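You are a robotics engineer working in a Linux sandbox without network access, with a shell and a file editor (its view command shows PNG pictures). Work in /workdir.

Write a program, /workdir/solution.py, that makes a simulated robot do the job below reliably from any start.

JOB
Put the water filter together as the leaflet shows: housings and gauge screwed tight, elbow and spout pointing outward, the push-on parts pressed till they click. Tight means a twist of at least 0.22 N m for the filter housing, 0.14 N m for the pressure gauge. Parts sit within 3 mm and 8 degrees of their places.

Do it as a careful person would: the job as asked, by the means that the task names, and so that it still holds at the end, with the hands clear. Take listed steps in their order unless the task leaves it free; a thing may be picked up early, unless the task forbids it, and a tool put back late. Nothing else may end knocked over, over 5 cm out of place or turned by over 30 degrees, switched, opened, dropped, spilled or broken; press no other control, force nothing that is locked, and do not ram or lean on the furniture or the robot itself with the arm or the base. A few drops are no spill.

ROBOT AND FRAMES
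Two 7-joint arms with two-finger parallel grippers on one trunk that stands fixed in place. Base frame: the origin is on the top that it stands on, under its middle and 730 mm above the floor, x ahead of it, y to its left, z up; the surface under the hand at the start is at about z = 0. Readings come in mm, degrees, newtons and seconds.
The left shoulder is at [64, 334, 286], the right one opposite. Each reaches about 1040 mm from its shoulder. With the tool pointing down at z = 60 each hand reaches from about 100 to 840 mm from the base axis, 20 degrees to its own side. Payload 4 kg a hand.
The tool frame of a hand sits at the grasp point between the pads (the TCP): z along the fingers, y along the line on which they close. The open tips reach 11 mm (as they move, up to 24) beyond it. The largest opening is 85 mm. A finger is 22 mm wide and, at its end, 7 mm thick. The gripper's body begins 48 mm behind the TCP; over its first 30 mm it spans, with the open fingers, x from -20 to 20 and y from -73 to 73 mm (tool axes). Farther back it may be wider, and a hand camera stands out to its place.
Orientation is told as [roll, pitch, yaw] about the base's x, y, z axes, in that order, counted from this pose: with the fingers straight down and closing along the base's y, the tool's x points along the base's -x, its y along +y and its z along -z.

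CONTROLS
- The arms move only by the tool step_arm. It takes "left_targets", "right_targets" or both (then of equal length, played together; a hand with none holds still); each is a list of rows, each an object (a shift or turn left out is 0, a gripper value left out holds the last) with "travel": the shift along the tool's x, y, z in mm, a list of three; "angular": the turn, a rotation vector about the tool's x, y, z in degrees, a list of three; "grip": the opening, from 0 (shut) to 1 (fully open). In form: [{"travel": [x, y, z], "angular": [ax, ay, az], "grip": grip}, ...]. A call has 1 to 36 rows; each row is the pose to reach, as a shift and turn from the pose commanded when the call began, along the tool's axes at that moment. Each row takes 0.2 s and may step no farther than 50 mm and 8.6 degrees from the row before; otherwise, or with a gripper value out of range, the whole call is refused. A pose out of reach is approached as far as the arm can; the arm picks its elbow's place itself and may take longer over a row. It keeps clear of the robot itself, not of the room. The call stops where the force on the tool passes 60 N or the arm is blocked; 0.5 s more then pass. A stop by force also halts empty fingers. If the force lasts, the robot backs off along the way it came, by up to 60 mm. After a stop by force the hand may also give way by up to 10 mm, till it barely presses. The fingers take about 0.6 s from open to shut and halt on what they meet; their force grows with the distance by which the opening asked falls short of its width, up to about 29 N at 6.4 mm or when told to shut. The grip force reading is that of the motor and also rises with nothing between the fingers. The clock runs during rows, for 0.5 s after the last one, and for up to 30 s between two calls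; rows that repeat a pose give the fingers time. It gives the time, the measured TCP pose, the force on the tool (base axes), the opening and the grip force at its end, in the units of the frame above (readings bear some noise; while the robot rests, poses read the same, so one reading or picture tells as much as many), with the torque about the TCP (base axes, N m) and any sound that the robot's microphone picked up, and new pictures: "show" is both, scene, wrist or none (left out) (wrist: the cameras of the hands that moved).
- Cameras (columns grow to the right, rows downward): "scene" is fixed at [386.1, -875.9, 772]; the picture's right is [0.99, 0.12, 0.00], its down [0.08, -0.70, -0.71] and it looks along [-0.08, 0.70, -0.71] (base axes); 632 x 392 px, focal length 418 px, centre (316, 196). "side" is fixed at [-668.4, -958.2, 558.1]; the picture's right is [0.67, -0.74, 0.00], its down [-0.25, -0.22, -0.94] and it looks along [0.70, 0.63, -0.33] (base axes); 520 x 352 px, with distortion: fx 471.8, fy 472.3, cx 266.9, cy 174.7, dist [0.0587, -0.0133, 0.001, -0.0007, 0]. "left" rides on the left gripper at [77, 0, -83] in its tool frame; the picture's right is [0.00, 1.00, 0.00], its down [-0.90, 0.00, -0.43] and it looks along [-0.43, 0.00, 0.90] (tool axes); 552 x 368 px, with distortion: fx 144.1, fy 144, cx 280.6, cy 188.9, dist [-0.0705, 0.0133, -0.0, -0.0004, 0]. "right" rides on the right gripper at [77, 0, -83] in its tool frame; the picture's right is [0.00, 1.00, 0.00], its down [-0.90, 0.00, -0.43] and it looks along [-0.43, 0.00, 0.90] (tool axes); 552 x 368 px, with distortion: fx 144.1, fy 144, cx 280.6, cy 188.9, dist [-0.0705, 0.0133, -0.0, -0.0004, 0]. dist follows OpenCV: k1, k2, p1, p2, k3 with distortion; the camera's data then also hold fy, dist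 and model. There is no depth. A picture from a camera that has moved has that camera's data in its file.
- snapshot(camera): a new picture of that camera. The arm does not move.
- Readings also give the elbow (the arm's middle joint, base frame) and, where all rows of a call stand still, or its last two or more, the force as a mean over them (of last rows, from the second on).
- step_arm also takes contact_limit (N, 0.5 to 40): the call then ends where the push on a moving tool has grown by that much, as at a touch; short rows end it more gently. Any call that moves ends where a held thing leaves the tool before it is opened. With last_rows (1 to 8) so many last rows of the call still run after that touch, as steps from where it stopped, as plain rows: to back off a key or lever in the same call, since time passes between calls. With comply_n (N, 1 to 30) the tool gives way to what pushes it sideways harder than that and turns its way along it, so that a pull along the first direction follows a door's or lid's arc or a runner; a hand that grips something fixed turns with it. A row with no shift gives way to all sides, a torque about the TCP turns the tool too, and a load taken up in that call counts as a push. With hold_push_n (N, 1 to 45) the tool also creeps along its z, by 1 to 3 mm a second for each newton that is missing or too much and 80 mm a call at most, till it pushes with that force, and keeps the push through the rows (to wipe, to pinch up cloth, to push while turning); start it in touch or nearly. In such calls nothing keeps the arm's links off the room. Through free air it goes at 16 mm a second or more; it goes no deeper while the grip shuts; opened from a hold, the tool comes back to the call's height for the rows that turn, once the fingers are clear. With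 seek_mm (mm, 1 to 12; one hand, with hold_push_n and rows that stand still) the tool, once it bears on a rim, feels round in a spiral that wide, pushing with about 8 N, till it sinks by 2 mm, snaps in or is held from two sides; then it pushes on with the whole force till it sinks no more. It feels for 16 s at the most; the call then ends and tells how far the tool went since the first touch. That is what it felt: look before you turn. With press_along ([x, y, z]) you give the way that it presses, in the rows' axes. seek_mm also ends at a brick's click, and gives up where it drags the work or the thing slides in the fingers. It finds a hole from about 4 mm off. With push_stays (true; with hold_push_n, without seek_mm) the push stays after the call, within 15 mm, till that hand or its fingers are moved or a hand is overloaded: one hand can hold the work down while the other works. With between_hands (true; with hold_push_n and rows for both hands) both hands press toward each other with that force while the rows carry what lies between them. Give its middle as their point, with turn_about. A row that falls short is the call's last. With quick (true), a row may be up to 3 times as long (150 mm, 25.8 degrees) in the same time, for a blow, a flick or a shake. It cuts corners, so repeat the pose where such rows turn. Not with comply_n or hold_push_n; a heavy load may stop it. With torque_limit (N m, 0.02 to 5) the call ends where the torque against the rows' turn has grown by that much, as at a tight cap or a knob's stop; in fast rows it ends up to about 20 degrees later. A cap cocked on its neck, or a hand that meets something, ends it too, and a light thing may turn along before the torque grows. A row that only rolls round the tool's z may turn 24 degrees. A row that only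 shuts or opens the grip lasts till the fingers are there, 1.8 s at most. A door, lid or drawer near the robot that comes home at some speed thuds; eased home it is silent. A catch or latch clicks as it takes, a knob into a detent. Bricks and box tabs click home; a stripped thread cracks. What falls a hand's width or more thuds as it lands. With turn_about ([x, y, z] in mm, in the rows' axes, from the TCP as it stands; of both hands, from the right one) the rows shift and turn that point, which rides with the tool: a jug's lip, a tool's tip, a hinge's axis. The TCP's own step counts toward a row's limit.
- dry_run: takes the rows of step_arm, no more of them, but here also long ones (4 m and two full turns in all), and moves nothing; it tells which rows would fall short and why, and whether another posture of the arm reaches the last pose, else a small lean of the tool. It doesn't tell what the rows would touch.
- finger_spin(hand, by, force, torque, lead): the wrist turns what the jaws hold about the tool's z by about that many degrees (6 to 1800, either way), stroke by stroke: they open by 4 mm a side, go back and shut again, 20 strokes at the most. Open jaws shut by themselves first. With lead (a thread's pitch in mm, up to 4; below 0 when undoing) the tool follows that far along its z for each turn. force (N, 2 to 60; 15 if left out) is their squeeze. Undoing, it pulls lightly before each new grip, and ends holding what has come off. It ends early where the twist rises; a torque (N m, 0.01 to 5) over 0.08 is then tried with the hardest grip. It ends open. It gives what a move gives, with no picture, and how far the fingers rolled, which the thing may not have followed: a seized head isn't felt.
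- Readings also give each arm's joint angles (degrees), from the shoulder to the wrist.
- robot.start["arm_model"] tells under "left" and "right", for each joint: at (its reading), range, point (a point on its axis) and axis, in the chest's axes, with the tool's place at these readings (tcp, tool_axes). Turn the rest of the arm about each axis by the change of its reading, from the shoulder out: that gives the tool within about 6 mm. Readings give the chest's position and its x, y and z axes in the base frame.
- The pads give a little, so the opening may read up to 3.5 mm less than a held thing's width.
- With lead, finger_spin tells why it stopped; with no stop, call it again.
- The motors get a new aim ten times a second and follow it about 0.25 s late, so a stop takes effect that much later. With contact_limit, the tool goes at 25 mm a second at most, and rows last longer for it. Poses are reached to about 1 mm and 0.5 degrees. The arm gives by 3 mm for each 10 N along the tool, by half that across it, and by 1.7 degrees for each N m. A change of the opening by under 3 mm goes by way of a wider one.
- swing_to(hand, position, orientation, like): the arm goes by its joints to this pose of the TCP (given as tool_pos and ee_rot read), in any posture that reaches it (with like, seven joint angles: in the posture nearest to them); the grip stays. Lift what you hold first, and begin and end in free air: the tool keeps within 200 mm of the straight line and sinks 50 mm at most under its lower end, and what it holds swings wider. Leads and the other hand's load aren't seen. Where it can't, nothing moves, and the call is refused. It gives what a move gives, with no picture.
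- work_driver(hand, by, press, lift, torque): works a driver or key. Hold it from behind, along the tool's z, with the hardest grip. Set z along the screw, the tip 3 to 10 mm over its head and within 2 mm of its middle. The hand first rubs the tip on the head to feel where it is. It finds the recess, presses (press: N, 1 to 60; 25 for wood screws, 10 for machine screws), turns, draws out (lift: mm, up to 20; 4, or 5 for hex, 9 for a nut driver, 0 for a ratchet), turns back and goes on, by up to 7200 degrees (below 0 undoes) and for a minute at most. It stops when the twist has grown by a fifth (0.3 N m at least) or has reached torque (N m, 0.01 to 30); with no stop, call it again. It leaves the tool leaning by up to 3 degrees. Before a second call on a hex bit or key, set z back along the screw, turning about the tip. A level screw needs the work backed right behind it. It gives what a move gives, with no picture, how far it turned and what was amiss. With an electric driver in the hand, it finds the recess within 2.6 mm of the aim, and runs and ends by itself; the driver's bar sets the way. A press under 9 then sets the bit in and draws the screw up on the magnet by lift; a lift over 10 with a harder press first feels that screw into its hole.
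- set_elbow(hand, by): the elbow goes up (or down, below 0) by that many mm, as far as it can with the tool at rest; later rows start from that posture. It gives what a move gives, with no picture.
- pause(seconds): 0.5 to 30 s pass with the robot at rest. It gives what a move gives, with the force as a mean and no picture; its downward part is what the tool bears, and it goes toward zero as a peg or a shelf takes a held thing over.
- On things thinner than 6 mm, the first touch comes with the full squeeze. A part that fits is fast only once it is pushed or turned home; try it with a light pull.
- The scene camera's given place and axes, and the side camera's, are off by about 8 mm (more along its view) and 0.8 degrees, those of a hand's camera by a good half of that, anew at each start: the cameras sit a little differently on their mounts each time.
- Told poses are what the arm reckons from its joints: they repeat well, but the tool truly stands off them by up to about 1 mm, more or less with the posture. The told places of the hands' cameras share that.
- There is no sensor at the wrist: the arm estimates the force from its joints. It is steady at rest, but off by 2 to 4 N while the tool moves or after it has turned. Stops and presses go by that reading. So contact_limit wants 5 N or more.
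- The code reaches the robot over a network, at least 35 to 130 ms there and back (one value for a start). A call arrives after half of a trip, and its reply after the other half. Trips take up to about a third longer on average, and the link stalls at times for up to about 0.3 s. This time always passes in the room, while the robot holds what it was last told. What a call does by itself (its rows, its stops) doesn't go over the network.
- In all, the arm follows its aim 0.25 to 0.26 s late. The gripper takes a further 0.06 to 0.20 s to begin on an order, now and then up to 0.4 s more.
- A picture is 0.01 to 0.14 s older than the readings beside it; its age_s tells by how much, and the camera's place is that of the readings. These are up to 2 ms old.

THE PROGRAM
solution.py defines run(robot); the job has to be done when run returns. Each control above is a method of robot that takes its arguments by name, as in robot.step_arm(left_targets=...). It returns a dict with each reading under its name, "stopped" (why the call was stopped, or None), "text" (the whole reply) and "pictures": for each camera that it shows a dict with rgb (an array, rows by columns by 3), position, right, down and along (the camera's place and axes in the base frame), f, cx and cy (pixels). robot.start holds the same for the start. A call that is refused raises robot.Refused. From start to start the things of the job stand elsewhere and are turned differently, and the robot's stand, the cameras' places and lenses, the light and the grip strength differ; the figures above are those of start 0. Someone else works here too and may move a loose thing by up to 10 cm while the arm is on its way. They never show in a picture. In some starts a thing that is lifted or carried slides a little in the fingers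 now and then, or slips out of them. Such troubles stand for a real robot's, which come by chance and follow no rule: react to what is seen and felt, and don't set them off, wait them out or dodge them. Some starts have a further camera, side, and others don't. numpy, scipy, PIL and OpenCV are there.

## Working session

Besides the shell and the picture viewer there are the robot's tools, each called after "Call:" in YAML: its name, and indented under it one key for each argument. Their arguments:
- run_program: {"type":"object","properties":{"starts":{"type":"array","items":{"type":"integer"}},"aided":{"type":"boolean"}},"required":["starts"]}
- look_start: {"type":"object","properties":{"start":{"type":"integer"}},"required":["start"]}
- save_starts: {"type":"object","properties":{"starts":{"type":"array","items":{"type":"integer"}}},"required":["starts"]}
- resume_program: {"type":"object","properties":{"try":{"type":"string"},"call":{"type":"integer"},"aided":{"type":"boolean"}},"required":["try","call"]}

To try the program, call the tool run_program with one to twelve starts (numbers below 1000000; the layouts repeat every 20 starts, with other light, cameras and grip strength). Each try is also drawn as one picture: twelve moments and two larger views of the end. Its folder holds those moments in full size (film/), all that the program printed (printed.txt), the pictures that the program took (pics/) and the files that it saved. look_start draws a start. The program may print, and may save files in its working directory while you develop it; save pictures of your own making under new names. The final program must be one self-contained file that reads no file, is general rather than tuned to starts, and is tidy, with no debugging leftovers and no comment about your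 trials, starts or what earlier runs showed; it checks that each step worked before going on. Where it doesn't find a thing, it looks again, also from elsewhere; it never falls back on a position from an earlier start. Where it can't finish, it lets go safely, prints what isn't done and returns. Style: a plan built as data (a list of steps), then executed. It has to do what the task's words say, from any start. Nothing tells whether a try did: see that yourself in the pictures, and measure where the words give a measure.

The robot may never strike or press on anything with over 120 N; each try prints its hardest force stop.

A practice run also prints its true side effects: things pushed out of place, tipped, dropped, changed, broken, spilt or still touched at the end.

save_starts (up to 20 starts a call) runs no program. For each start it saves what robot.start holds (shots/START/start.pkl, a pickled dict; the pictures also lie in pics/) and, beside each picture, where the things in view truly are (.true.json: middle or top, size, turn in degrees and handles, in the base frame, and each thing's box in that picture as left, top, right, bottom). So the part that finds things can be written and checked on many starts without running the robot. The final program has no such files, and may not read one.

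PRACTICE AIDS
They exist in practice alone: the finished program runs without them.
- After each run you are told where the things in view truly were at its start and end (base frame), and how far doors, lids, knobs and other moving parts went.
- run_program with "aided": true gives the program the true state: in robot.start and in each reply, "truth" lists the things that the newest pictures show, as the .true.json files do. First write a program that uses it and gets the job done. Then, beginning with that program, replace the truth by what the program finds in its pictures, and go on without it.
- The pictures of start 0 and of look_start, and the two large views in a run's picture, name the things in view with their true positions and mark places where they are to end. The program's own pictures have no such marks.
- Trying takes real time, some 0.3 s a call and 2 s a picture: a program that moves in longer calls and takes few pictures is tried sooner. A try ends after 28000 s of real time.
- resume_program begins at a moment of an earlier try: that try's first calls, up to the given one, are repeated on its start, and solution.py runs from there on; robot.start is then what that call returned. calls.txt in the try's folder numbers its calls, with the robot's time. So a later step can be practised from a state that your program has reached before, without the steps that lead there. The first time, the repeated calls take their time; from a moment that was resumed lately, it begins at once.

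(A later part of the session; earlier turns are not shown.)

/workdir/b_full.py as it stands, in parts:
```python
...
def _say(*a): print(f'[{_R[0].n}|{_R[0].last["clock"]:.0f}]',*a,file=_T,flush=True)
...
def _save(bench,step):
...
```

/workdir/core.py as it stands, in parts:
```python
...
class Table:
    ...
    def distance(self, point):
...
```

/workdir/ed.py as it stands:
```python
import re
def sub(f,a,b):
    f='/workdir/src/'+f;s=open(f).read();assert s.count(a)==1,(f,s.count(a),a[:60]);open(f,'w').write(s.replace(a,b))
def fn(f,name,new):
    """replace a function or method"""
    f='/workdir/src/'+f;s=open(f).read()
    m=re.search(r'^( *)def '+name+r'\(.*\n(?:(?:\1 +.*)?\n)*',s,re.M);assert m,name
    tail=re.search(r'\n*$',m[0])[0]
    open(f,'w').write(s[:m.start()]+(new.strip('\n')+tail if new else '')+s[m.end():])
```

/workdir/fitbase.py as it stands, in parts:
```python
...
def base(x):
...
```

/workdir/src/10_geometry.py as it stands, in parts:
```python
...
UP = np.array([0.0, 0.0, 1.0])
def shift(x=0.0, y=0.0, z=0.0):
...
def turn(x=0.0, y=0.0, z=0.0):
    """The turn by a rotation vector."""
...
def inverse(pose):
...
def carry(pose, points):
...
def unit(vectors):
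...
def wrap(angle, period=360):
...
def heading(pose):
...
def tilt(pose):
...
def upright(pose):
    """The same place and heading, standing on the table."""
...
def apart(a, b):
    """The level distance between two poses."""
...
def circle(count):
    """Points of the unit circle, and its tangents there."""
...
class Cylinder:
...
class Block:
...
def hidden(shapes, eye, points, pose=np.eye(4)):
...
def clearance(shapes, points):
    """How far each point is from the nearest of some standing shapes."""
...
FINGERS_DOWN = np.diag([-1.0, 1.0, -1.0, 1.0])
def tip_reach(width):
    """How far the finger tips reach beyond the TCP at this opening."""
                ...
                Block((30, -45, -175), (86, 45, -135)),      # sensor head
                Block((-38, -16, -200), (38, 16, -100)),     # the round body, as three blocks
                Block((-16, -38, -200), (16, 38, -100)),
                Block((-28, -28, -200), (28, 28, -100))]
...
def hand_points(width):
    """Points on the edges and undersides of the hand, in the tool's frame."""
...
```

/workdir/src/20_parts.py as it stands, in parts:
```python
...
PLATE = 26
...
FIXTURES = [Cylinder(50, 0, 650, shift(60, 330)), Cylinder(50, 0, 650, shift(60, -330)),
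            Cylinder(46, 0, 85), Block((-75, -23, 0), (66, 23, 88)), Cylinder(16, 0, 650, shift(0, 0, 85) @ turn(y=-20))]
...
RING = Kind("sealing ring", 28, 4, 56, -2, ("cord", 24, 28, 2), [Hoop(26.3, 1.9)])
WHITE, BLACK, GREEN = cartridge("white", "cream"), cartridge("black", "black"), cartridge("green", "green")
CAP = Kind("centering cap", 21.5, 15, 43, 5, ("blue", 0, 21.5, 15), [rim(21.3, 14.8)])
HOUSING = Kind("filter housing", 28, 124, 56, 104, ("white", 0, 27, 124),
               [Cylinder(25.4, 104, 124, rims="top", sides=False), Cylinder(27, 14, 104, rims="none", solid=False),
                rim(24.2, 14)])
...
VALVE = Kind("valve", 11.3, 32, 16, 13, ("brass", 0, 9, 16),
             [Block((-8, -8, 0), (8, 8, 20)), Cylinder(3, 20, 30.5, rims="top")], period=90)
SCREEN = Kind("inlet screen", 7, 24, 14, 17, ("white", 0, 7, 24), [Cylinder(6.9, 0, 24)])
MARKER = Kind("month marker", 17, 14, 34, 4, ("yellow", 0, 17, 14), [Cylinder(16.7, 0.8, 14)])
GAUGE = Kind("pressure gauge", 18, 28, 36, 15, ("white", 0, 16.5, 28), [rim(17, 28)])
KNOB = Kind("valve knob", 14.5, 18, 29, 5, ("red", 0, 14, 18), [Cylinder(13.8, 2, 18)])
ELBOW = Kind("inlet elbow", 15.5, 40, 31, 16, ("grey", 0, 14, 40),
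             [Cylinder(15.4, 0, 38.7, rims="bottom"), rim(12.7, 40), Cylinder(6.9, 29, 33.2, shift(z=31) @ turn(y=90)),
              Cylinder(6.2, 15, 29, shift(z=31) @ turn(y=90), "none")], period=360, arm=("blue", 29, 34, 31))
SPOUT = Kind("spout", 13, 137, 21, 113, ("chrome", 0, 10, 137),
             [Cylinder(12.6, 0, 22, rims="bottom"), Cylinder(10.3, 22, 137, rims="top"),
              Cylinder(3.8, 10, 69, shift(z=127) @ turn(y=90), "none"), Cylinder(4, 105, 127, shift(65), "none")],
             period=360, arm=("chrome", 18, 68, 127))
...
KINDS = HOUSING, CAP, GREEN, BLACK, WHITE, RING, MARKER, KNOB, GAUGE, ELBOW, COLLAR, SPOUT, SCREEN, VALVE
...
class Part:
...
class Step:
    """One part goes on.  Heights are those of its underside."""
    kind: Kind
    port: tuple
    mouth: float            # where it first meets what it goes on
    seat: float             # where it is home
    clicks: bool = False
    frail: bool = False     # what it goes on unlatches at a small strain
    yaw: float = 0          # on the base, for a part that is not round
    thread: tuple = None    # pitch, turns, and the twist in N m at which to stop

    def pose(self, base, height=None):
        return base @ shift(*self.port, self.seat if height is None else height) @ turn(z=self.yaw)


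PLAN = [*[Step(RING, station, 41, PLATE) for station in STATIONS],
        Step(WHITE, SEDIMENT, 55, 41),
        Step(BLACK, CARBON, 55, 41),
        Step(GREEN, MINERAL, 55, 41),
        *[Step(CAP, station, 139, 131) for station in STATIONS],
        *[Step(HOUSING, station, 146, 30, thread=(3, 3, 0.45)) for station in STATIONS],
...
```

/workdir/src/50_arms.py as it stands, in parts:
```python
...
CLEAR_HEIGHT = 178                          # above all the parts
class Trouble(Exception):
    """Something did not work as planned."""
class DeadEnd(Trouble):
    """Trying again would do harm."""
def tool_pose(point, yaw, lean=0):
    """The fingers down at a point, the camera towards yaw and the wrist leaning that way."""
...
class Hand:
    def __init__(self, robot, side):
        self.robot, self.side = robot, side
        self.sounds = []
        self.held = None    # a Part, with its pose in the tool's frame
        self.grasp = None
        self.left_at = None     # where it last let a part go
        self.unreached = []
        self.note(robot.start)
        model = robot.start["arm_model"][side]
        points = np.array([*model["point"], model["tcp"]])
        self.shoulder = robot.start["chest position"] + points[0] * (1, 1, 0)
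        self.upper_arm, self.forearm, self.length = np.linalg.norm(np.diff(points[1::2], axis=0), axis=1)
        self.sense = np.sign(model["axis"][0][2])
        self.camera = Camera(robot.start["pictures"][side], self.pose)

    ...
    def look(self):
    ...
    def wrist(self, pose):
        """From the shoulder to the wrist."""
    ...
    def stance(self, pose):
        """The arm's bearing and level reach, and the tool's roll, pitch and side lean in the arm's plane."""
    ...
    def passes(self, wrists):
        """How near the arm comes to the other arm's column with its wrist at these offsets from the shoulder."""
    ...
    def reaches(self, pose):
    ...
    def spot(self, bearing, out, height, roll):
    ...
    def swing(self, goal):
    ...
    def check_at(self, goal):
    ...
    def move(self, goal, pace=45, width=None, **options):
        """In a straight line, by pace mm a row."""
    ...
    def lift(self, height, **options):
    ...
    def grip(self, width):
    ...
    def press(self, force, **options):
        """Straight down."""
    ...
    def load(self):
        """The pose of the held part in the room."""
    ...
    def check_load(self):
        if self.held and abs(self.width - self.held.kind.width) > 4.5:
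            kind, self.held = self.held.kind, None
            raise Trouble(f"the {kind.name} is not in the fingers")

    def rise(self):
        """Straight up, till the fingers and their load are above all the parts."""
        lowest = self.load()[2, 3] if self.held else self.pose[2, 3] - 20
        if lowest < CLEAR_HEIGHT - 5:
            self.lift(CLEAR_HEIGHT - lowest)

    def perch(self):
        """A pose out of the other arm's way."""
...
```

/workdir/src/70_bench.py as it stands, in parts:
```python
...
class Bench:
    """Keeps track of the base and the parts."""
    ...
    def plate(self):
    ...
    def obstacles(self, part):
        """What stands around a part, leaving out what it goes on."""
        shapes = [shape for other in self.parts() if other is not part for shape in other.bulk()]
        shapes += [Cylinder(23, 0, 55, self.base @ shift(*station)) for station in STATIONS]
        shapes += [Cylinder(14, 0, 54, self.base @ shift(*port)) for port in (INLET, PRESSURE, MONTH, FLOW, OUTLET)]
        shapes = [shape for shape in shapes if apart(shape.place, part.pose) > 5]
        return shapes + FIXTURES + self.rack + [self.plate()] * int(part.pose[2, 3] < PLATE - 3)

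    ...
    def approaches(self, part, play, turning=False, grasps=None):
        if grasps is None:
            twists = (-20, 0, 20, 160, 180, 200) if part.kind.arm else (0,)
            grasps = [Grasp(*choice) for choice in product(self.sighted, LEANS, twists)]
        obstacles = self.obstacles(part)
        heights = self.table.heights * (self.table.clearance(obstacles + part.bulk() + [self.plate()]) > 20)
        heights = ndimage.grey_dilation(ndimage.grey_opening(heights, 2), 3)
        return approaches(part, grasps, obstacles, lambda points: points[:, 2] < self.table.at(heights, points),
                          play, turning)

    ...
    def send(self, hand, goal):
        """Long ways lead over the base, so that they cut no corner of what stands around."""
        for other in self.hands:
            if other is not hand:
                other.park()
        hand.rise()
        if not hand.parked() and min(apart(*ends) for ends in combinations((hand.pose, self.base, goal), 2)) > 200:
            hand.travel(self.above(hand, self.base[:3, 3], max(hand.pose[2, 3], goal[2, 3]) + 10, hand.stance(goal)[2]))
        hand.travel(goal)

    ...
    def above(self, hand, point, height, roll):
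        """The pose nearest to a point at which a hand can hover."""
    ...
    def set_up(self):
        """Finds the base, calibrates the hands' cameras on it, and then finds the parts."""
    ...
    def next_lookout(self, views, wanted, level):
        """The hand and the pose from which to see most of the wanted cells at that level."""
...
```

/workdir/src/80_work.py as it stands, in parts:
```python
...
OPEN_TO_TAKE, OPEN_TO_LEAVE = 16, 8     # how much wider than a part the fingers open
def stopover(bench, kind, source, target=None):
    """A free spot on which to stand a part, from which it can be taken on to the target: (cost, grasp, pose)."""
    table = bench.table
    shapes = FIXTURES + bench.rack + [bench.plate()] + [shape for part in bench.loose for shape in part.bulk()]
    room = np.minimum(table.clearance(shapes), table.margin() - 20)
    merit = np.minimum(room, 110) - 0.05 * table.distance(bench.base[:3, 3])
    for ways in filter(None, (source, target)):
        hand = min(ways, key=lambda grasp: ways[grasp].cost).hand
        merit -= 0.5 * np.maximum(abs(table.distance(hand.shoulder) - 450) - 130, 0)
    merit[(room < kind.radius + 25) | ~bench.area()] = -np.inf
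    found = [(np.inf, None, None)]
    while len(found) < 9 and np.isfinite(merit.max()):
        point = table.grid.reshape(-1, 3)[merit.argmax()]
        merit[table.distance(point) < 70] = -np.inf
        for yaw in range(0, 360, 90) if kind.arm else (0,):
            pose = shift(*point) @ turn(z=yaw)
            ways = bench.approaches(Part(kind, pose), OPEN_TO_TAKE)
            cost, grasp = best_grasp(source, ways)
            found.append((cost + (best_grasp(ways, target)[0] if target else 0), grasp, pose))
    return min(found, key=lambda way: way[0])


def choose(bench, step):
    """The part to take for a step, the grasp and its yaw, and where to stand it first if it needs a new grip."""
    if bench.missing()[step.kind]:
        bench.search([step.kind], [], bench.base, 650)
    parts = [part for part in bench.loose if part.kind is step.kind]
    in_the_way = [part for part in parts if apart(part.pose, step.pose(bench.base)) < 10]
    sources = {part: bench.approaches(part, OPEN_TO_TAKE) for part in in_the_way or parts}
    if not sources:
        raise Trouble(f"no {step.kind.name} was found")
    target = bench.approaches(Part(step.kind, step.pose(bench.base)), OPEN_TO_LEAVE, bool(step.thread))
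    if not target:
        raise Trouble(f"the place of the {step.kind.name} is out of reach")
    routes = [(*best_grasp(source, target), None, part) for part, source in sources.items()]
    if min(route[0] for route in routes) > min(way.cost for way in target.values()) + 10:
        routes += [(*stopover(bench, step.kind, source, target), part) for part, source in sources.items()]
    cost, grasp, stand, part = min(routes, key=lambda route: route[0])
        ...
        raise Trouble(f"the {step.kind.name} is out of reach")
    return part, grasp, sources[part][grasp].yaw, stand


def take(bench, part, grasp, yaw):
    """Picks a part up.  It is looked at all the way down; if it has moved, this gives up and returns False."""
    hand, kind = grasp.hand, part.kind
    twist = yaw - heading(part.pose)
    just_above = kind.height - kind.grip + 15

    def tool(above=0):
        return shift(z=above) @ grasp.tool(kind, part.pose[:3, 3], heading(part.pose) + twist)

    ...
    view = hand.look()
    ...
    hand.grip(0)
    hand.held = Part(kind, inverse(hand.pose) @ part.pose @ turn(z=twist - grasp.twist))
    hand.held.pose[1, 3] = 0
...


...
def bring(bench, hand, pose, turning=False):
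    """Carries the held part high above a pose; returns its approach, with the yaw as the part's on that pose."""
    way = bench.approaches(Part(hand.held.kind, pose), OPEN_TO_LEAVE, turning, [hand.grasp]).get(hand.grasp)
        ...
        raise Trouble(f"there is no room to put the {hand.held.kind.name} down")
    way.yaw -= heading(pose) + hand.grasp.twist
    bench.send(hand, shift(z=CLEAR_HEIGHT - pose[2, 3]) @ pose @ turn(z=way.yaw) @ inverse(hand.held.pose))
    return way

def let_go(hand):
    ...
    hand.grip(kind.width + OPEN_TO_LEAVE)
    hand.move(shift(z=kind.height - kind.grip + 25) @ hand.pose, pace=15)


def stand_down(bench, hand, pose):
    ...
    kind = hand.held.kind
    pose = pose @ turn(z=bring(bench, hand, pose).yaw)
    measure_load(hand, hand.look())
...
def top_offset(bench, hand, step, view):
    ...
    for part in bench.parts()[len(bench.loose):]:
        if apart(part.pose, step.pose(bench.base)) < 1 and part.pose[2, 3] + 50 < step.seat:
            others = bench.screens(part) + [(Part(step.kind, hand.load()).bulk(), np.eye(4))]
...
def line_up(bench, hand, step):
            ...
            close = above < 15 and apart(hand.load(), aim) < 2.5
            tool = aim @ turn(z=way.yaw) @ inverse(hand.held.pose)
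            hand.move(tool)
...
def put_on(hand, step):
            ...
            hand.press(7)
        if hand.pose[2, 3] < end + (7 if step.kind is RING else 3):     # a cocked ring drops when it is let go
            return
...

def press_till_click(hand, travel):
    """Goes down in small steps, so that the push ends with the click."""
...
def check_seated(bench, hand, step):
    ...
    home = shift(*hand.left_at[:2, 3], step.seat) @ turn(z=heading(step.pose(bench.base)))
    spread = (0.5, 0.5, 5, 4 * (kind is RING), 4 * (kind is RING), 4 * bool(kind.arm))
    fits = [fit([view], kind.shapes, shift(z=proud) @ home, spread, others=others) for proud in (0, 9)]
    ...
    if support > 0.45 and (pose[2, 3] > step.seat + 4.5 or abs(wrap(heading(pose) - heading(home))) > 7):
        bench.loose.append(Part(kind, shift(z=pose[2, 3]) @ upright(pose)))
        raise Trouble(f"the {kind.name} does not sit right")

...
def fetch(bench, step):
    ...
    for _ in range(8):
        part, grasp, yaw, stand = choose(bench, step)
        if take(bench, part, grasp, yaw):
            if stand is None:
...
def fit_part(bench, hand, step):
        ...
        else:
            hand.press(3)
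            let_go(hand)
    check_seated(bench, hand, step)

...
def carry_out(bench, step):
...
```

```bash
cd /workdir; cat > src/60_grasps.py <<'E'
# ---------------------------------------------------------------- choosing grasps

LEANS = 0, 8, -8, 15, -15, 22, -22, 30, -30
SIDE_LEANS = -55, 55, -65, 65, -78      # for a part that has to be stood up
SPIN_STEP = 10


@dataclass(frozen=True)
class Grasp:
    """How a part sits in a hand; twist is the camera's bearing from the part's arm, if it has one."""
    hand: Hand
    lean: float
    twist: float

    def tool(self, part, spin):
        """The tool's pose on a part, spun about the part's axis.  A leaning pad takes it nearer its low corner."""
        kind, slope = part.kind, np.radians(abs(self.lean))
        if self.lean in SIDE_LEANS:
            aside, tips, beyond = 0, 0.6 * kind.height, min(kind.width / 2 - 2 - 11 * np.cos(slope), 9)
        else:
            aside, beyond = 0.16 * self.lean, 0
            tips = max(kind.grip, 0.4 - part.pose[2, 3]) + (11 - abs(aside)) * np.sin(slope) * (kind.grip > 0)
        return (part.pose @ tool_pose(tips * UP, spin + self.twist, self.lean)
                @ shift(-aside, 0, beyond - tip_reach(kind.width)))


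def grasps_for(part, hands):
    leans, twists = (SIDE_LEANS, (90, -90)) if part.lying() else (LEANS, (-20, 0, 20, 160, 180, 200))
    return [Grasp(*choice) for choice in product(hands, leans, twists if part.kind.arm else (0,))]


@dataclass
class Approach:
    """The best way to bring a grasp to a place; from that spin the hand can turn clockwise by sweep."""
    cost: float
    spin: float
    sweep: float = 0


def approaches(part, grasps, obstacles, unknown, play, turning=False):
    """The approach of each grasp that can reach a part, with the fingers open by play beyond it.

    unknown(points) tells which points lie in space that has not been seen to be free.
    """
    kind, place = part.kind, part.middle()
    near = [shape for shape in obstacles if clearance([shape], place[None])[0] < 300]
    top = carry(part.pose, circle(8)[0] * kind.radius + kind.height * UP)

    def cost(grasp, spin):
        hand, tool = grasp.hand, grasp.tool(part, spin)
        lean = tilt(tool @ FINGERS_DOWN)
        if part.lying() and lean > 40:
            return np.inf
        if not (hand.reaches(tool) and hand.reaches(shift(z=CLEAR_HEIGHT - part.pose[2, 3]) @ tool)):
            return np.inf
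        points = carry(tool, hand_points(kind.width + play))
        room = clearance(near, points).min()
        if room < (4 if turning else 2) or part.lying() and points[:, 2].min() < 0:
            return np.inf
        blind = hidden(near, (tool @ hand.camera.mount)[:3, 3] + 30 * UP, top).mean()
        _, _, roll, _, aside = hand.stance(tool)
        cramped = max(220 - hand.passes(hand.wrist(tool)), 0) / 30
        failed = sum(4 + 12 * (abs(wrap(heading(pose) - heading(tool))) < 35)
                     for pose in hand.unreached if apart(pose, tool) < 40)
        return (20 / min(room, 20) + 3 * blind + min(40 * unknown(points).mean(), 5) + cramped + failed
                + (lean / 18) ** 2 + (aside / 20) ** 2 + (roll / 200) ** 2)

    found = {}
    spins = -np.arange(0, 360, kind.period or SPIN_STEP)
    for grasp in grasps:
        costs = np.array([cost(grasp, spin) for spin in spins])
        ways = [Approach(c, spin) for c, spin in zip(costs, spins)]
        if turning:
            ways = [Approach(np.roll(costs, -i)[:n + 1].max() + 25 / n, spins[i], n * SPIN_STEP)
                    for i, n in product(range(len(spins)), range(3, 25))]
        best = min(ways, key=lambda way: way.cost)
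        if np.isfinite(best.cost):
            found[grasp] = best
    return found


def best_grasp(source, target):
    """The cheapest grasp that both sets of approaches have, with its cost."""
    shared = [(source[grasp].cost + target[grasp].cost, grasp) for grasp in source if grasp in target]
    return min(shared, key=lambda found: found[0], default=(np.inf, None))


E
cat > t.py <<'E'
from ed import *
W='80_work.py';B='70_bench.py';A='50_arms.py'
fn('20_parts.py','bulk','''
    def lying(self):
        return tilt(self.pose) > 45

    def middle(self):
        return carry(self.pose, self.kind.height / 2 * UP)

    def bulk(self):
        """Standing shapes that enclose it."""
        kind = self.kind
        if self.lying():
            ends = carry(self.pose, np.outer(np.linspace(0.1, 0.9, 5), kind.height * UP))
            return [Cylinder(kind.radius, -kind.radius, kind.radius, shift(*point)) for point in ends]
        shapes = [Cylinder(kind.radius, 0, kind.height, self.pose)]
        if kind.arm:
            shapes.append(Block((0, -7, kind.height - 20), (kind.arm[2] + 2, 7, kind.height - 2), self.pose))
        return shapes
''')
sub('10_geometry.py','''Block((-38, -16, -200), (38, 16, -100)),     # the round body, as three blocks
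''','''Block((-42, -42, -300), (42, 42, -200)),     # wrist
                Block((-38, -16, -200), (38, 16, -100)),     # the round body, as three blocks
''')
sub('20_parts.py','''    clicks: bool = False
''','''    snug: bool = False      # a ring that has to be pushed home from above
    clicks: bool = False
''')
sub('20_parts.py','Step(RING, station, 41, PLATE)','Step(RING, station, 41, PLATE, snug=True)')
fn(A,'travel','''
    def route(self, goal, pull):
        """Poses near the straight line but round the arm's own column, drawn up and towards the shoulder by pull."""
        (a, out_a, roll_a, *_), (b, out_b, roll_b, *_) = self.stance(self.pose), self.stance(goal)
        heights, sweep = (self.pose[2, 3], goal[2, 3]), np.radians(abs(b - a)) + 0.01
        for share in np.linspace(0, 1, max(int(abs(b - a) / 45), pull > 0) + 2)[1:-1]:
            out = np.sin(sweep) / (np.sin(share * sweep) / out_b + np.sin(sweep - share * sweep) / out_a)
            bearing, height, roll = np.dot([(a, b), heights, (roll_a, roll_b)], (1 - share, share))
            yield self.spot(bearing, max(min(out, 560) * (sweep < 3) - pull, 260), height + 15 + pull / 2, roll)
        yield goal

    def travel(self, goal):
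        """Through free air."""
        for pull in (0, 70, 140):
            self.rise()
            with suppress(self.robot.Refused):
                for pose in self.route(goal, pull):
                    self.swing(pose)
                break
        self.check_at(goal)
''')
sub(A,'''            kind, self.held = self.held.kind, None
            raise Trouble(f"the {kind.name} is not in the fingers")''','''            self.lost, self.held = self.held.kind, None
            raise Trouble(f"the {self.lost.name} is not in the fingers")''')
sub(A,'''        self.unreached = []
''','''        self.lost = None        # the kind of part that has just slipped out
        self.unreached = []
''')
fn(A,'rise','''
    def rise(self):
        """Straight up, till the fingers and their load are above all the parts, however the hand turns."""
        below = np.linalg.norm(self.held.pose[:3, 3]) if self.held else 20
        if self.pose[2, 3] - below < CLEAR_HEIGHT - 5:
            self.lift(CLEAR_HEIGHT + below - self.pose[2, 3])
''')
sub(B,'''        if grasps is None:
            twists = (-20, 0, 20, 160, 180, 200) if part.kind.arm else (0,)
            grasps = [Grasp(*choice) for choice in product(self.sighted, LEANS, twists)]
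        obstacles = self.obstacles(part)
''','''        grasps, obstacles = grasps or grasps_for(part, self.sighted), self.obstacles(part)
''')
sub(B,'''            hand.travel(self.above(hand, self.base[:3, 3], max(hand.pose[2, 3], goal[2, 3]) + 10, hand.stance(goal)[2]))
''','''            height, roll = max(hand.pose[2, 3], goal[2, 3]) + 10, hand.stance(goal)[2]
            hand.travel(self.above(hand, self.base[:3, 3], height, roll))
''')
sub(B,'''        shapes = [shape for shape in shapes if apart(shape.place, part.pose) > 5]
        return shapes + FIXTURES + self.rack + [self.plate()] * int(part.pose[2, 3] < PLATE - 3)''','''        shapes = [shape for shape in shapes if apart(shape.place, part.pose) > 5]
        return shapes + FIXTURES + self.rack + [self.plate()] * int(part.pose[2, 3] < PLATE - 3 or part.lying())''')
sub(W,'''            ways = bench.approaches(Part(kind, pose), OPEN_TO_TAKE)
            cost, grasp = best_grasp(source, ways)
            found.append((cost + (best_grasp(ways, target)[0] if target else 0), grasp, pose))
''','''            cost, grasp = best_grasp(source, bench.approaches(Part(kind, pose), OPEN_TO_TAKE, grasps=list(source)))
            if grasp and target:
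                cost += min(best_grasp(bench.approaches(Part(kind, pose), OPEN_TO_TAKE), target)[0], 60)
            found.append((cost, grasp, pose))
''')
sub(W,'''    for ways in filter(None, (source, target)):
        hand = min(ways, key=lambda grasp: ways[grasp].cost).hand
        merit -= 0.5 * np.maximum(abs(table.distance(hand.shoulder) - 450) - 130, 0)
''','''    for ways in filter(None, (source, target)):
        best = min(ways, key=lambda grasp: ways[grasp].cost)
        handy = 680 if best.lean in SIDE_LEANS else 450
        merit -= 0.5 * np.maximum(abs(table.distance(best.hand.shoulder) - handy) - 130, 0)
''')
sub(W,"for part, source in sources.items()]\n    cost, grasp, stand","for part, source in sources.items() if source]\n    cost, grasp, stand")
sub(W,'the grasp and its yaw','the grasp and its spin');sub(W,'sources[part][grasp].yaw','sources[part][grasp].spin')
sub(W,'def take(bench, part, grasp, yaw)','def take(bench, part, grasp, spin)')
sub(W,'''    twist = yaw - heading(part.pose)
    just_above = kind.height - kind.grip + 15
''','''    just_above = (2 * kind.radius if part.lying() else kind.height - kind.grip) + 15
''')
sub(W,'grasp.tool(kind, part.pose[:3, 3], heading(part.pose) + twist)','grasp.tool(part, spin)')
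sub(W,'turn(z=twist - grasp.twist)','turn(z=spin)')
sub(W,'''returns its approach, with the yaw as the part's on that pose."""''','returns its approach."""')
sub(W,'''    way.yaw -= heading(pose) + hand.grasp.twist
''','')
sub(W,'pose @ turn(z=way.yaw) @ inverse(hand.held.pose))','pose @ turn(z=way.spin) @ inverse(hand.held.pose))')
sub(W,'bring(bench, hand, pose).yaw','bring(bench, hand, pose).spin');sub(W,'aim @ turn(z=way.yaw)','aim @ turn(z=way.spin)')
sub(W,'''        part, grasp, yaw, stand = choose(bench, step)
        if take(bench, part, grasp, yaw):''','''        part, grasp, spin, stand = choose(bench, step)
        if take(bench, part, grasp, spin):''')
sub(W,'''    hand.move(shift(z=kind.height - kind.grip + 25) @ hand.pose, pace=15)
''','''    if hand.grasp.lean in SIDE_LEANS:
        hand.move(shift(*unit(hand.pose[:2, 2]) * -(kind.radius + 25)) @ hand.pose, pace=10)
    hand.lift(kind.height - kind.grip + 25, pace=15)
''')
sub(W,'part.pose[2, 3] + 50 < step.seat:','part.kind.height > 50 < step.seat:')
sub(W,'''(7 if step.kind is RING else 3):     # a cocked ring drops when it is let go''','''(9 if step.snug else 3):''')
sub(W,'''def press_till_click(''','''def push_home(hand, step):
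    """Sets the finger tips on top of the held ring and pushes it to its seat."""
    kind, hand.left_at, hand.held = hand.held.kind, hand.load(), None
    hand.grip(kind.width + OPEN_TO_LEAVE)
    hand.lift(step.mouth + kind.height + 2 - hand.tips()[2])
    hand.grip(kind.width - 5)
    hand.lift(step.seat + kind.height - 2 - hand.tips()[2], pace=3, contact_limit=12)
    for force in (15, 25, 35):
        hand.press(force)
        if hand.tips()[2] < step.seat + kind.height + 1.5:
            break
    hand.lift(30, pace=10)
    hand.grip(kind.width + OPEN_TO_LEAVE)


def press_till_click(''')
sub(W,'''        else:
            hand.press(3)
''','''        elif step.snug:
            push_home(hand, step)
        else:
            hand.press(3)
''')
sub(W,'''    spread = (0.5, 0.5, 5, 4 * (kind is RING), 4 * (kind is RING), 4 * bool(kind.arm))''','''    spread = (1, 1, 5, 4 * step.snug, 4 * step.snug, 4 * bool(kind.arm))''')
sub(W,'''        bench.loose.append(Part(kind, shift(z=pose[2, 3]) @ upright(pose)))
''','''        if step.snug:
            raise DeadEnd(f"the {kind.name} does not go down to its seat")
        bench.loose.append(Part(kind, shift(z=pose[2, 3]) @ upright(pose)))
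''')
E
python3 t.py; cat > x_drop.py <<'E'
def _run(robot):
    bench=Bench(robot);bench.set_up()
    for step in PLAN[:3]:
        carry_out(bench,step);bench.done.append(step)
    for kind in [WHITE,HOUSING,SPOUT,ELBOW,GAUGE,VALVE,CAP,SCREEN,KNOB,MARKER]:
        try:
            part=[p for p in bench.loose if p.kind is kind][0];src=bench.approaches(part,16)
            c,g,pose=stopover(bench,kind,src)
            if not take(bench,part,g,src[g].spin): continue
            h=g.hand;bring(bench,h,pose);h.held=None;h.grip(85);robot.pause(seconds=2)
            V=[h.look()];n=[robot.n]
            for i in range(2):
                hh,p=bench.next_lookout(V,np.clip((250-bench.table.distance(pose[:3,3]))/250,0,1),30);bench.send(hh,p);V.append(hh.look());n.append(robot.n)
            _say('DROP',KINDS.index(kind),*pose[:2,3],*n);_save(bench,PLAN[3])
            bench.rack.append(Cylinder(50,0,1,pose))
        except Exception as e: _say('ERR',_tb.format_exc()[-300:])
E
./build.sh "" x_drop.py
```

```text
(no output)
```

Call:
run_program:
  starts: [65,51,50]
  aided: true

```text
start 65: the program ran to its end; ended at 412 s after 154 calls; force stops 0; side effects: none; picture: runs/024_start65/film.png
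truly, at the start (base frame, mm): filter base middle [255.0, 30.0, 28.0], turned -90.0 degrees; sealing ring middle [207.0, 444.0, 19.0], turned 88.0 degrees; white cartridge middle [96.0, 65.0, 49.0], turned 74.0 degrees; centering cap middle [16.0, 134.0, 8.0], turned -120.0 degrees; sealing ring middle [204.0, 364.0, 19.0], turned 88.0 degrees; black cartridge middle [353.0, 236.0, 49.0], turned 93.0 degrees; centering cap middle [444.0, 42.0, 8.0], turned 173.0 degrees; sealing ring middle [201.0, 285.0, 19.0], turned 88.0 degrees; green cartridge middle [447.0, -36.0, 49.0], turned -11.0 degrees; centering cap middle [316.0, 327.0, 8.0], turned 12.0 degrees; inlet screen middle [381.0, 153.0, 12.0], turned 8.0 degrees; spout collar middle [239.0, -175.0, 4.0], turned -156.0 degrees; filter housing middle [441.0, -114.0, 62.0], turned -10.0 degrees; filter housing middle [351.0, -308.0, 62.0], turned -85.0 degrees; filter housing middle [187.0, -296.0, 62.0], turned 105.0 degrees; inlet elbow middle [153.0, -156.0, 20.0], turned 143.0 degrees
truly, at the end (base frame, mm): filter base middle [255.0, 30.0, 28.0], turned -90.0 degrees; sealing ring middle [284.0, 115.0, 28.0], turned 8.0 degrees; white cartridge middle [96.0, 65.0, 49.0], turned 74.0 degrees; centering cap middle [16.0, 134.0, 8.0], turned -120.0 degrees; sealing ring middle [285.0, -55.0, 36.0], turned 24.0 degrees; black cartridge middle [353.0, 236.0, 49.0], turned 93.0 degrees; centering cap middle [444.0, 42.0, 8.0], turned 173.0 degrees; sealing ring middle [284.0, 30.0, 28.0], turned 178.0 degrees; green cartridge middle [447.0, -36.0, 49.0], turned -11.0 degrees; centering cap middle [316.0, 327.0, 8.0], turned 12.0 degrees; inlet screen middle [381.0, 153.0, 12.0], turned 8.0 degrees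; spout collar middle [239.0, -175.0, 4.0], turned -156.0 degrees; filter housing middle [441.0, -114.0, 62.0], turned -10.0 degrees; filter housing middle [351.0, -308.0, 62.0], turned -85.0 degrees; filter housing middle [187.0, -296.0, 62.0], turned 105.0 degrees; inlet elbow middle [153.0, -156.0, 20.0], turned 143.0 degrees
ile "solution.py", line 1638, in fit_part
    check_seated(bench, hand, step)
    ~~~~~~~~~~~~^^^^^^^^^^^^^^^^^^^
  File "solution.py", line 1711, in g
    r=f(*a,**k)
  File "solution.py", line 1592, in check_seated
    raise DeadEnd(f"the {kind.name} does not go down to its seat")
<run_path>.DeadEnd: the sealing ring does not go down to its seat

real 440

start 51: the program ran to its end; ended at 656 s after 320 calls; force stops 0; side effects: none; picture: runs/024_start51/film.png
truly, at the start (base frame, mm): filter base middle [255.0, 148.0, 28.0], turned -88.0 degrees; sealing ring middle [200.0, 532.0, 19.0], turned 91.0 degrees; white cartridge middle [311.0, 354.0, 49.0], turned -124.0 degrees; centering cap middle [114.0, 131.0, 8.0], turned 161.0 degrees; sealing ring middle [201.0, 452.0, 19.0], turned 91.0 degrees; black cartridge middle [441.0, 454.0, 49.0], turned -72.0 degrees; centering cap middle [422.0, 607.0, 8.0], turned -93.0 degrees; sealing ring middle [203.0, 372.0, 19.0], turned 91.0 degrees; green cartridge middle [399.0, 241.0, 49.0], turned 119.0 degrees; centering cap middle [427.0, 354.0, 8.0], turned 89.0 degrees; inlet screen middle [88.0, 71.0, 12.0], turned -83.0 degrees; spout collar middle [126.0, -156.0, 4.0], turned -143.0 degrees; filter housing middle [334.0, -62.0, 62.0], turned -93.0 degrees; filter housing middle [400.0, 135.0, 62.0], turned -110.0 degrees; filter housing middle [135.0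, -52.0, 62.0], turned 83.0 degrees; inlet elbow middle [32.0, -167.0, 20.0], turned -7.0 degrees
truly, at the end (base frame, mm): filter base middle [255.0, 148.0, 28.0], turned -88.0 degrees; sealing ring middle [282.0, 234.0, 28.0], turned 92.0 degrees; white cartridge middle [384.0, 93.0, 18.0], turned 57.0 degrees; centering cap middle [286.0, -42.0, 8.0], turned 91.0 degrees; sealing ring middle [285.0, 150.0, 28.0], turned 1.0 degrees; black cartridge middle [441.0, 454.0, 49.0], turned -72.0 degrees; centering cap middle [422.0, 607.0, 8.0], turned -93.0 degrees; sealing ring middle [288.0, 63.0, 28.0], turned 43.0 degrees; green cartridge middle [399.0, 241.0, 49.0], turned 119.0 degrees; centering cap middle [427.0, 354.0, 8.0], turned 89.0 degrees; inlet screen middle [462.0, 137.0, 12.0], turned -152.0 degrees; spout collar middle [126.0, -156.0, 4.0], turned -143.0 degrees; filter housing middle [334.0, -62.0, 62.0], turned -93.0 degrees; filter housing middle [331.0, 431.0, 62.0], turned -55.0 degrees; filter housing middle [135.0, -52.0, 62.0], turned 83.0 degrees; inlet elbow middle [599.0, 33.0, 21.0], turned 142.0 degrees
real 627

start 50: the program ran to its end; ended at 286 s after 135 calls; force stops 0; side effects: none; picture: runs/024_start50/film.png
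truly, at the start (base frame, mm): filter base middle [255.0, -120.0, 28.0], turned -90.0 degrees; sealing ring middle [196.0, 233.0, 19.0], turned 93.0 degrees; white cartridge middle [323.0, 61.0, 49.0], turned 99.0 degrees; centering cap middle [400.0, -132.0, 8.0], turned -65.0 degrees; sealing ring middle [200.0, 153.0, 19.0], turned 93.0 degrees; black cartridge middle [312.0, 311.0, 49.0], turned 64.0 degrees; centering cap middle [327.0, 146.0, 8.0], turned -162.0 degrees; sealing ring middle [203.0, 73.0, 19.0], turned 93.0 degrees; green cartridge middle [428.0, 88.0, 49.0], turned -177.0 degrees; centering cap middle [98.0, 27.0, 8.0], turned -31.0 degrees; inlet screen middle [338.0, -440.0, 12.0], turned -180.0 degrees; spout collar middle [139.0, -193.0, 4.0], turned -164.0 degrees; filter housing middle [303.0, -338.0, 62.0], turned -55.0 degrees; filter housing middle [502.0, -547.0, 62.0], turned -59.0 degrees; filter housing middle [27.0, -503.0, 62.0], turned -35.0 degrees; inlet elbow middle [154.0, -418.0, 20.0], turned 80.0 degrees
truly, at the end (base frame, mm): filter base middle [255.0, -120.0, 28.0], turned -90.0 degrees; sealing ring middle [285.0, -119.0, 37.0], turned 157.0 degrees; white cartridge middle [323.0, 61.0, 49.0], turned 99.0 degrees; centering cap middle [400.0, -132.0, 8.0], turned -65.0 degrees; sealing ring middle [285.0, -34.0, 28.0], turned 91.0 degrees; black cartridge middle [312.0, 311.0, 49.0], turned 64.0 degrees; centering cap middle [327.0, 146.0, 8.0], turned -162.0 degrees; sealing ring middle [203.0, 73.0, 19.0], turned 93.0 degrees; green cartridge middle [428.0, 88.0, 49.0], turned -177.0 degrees; centering cap middle [98.0, 27.0, 8.0], turned -31.0 degrees; inlet screen middle [338.0, -440.0, 12.0], turned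 -180.0 degrees; spout collar middle [139.0, -193.0, 4.0], turned -164.0 degrees; filter housing middle [303.0, -338.0, 62.0], turned -55.0 degrees; filter housing middle [502.0, -547.0, 62.0], turned -59.0 degrees; filter housing middle [27.0, -503.0, 62.0], turned -35.0 degrees; inlet elbow middle [154.0, -418.0, 20.0], turned 80.0 degrees
ile "solution.py", line 1638, in fit_part
    check_seated(bench, hand, step)
    ~~~~~~~~~~~~^^^^^^^^^^^^^^^^^^^
  File "solution.py", line 1711, in g
    r=f(*a,**k)
  File "solution.py", line 1592, in check_seated
    raise DeadEnd(f"the {kind.name} does not go down to its seat")
<run_path>.DeadEnd: the sealing ring does not go down to its seat

real 300
```

```bash
cd /workdir; ls; wc -l src/*; cat build.sh; cat calls.py
```

```text
__pycache__
b_full.py
b_survey.py
body.py
build.sh
calls.py
camlib.py
core.py
devhook.py
devlib.py
dims.py
dv.py
ed.py
fitbase.py
fitlib.py
ins.py
kin.py
mapdraw.py
mkdata.py
mkdata2.py
pics
rec.py
runs
sheet.py
shots
slides.py
solution.py
src
start0
t.py
t1.py
t10.py
t11.py
t12.py
t13.py
t14.py
t2.py
t3.py
t4.py
t5.py
tmp
x_drop.py
x_gauge.py
x_knob.py
  244 src/10_geometry.py
  125 src/20_parts.py
  225 src/30_vision.py
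   69 src/40_table.py
  131 src/45_finding.py
  176 src/50_arms.py
   87 src/60_grasps.py
  216 src/70_bench.py
  405 src/80_work.py
 1678 total
#!/bin/bash
# ./build.sh final | ./build.sh [state.pkl] [extra.py]
cd /workdir; cat src/*.py > core.py
if [ "$1" = final ]; then cp core.py solution.py; else (cat core.py devhook.py; echo "RESUME='${1:+/workdir/$1}'"; cat b_full.py $2) > solution.py; fi
python3 -m py_compile solution.py; python3 -m pyflakes core.py 2>/dev/null
from dv import *
L=log(sys.argv[1])
for a in sys.argv[2:]:
  a,b=map(int,a.split('-'))
  for i in range(a,min(b+1,len(L))):
    n,kw,r,t=L[i]
    if n=='snapshot': print(i,'snap',kw['camera']);continue
    if 'refused' in r: print(i,n,r);continue
    h='left' if 'left_targets' in kw or kw.get('hand')=='left' else 'right'
    print(i,h[0],n[:5],' '.join(f'{k[:4]}={v}' for k,v in kw.items() if k in('contact_limit','hold_push_n','seek_mm','torque_limit','comply_n')),r.get(h+'_tool_pos'),r.get(h+'_ee_rot'),'F',r.get(h+'_force'),'T',r.get(h+'_ft_torque')[2],'w',r.get(h+'_gripper_width'),r.get('heard') or '',(r.get('stopped') or '')[11:80])
```

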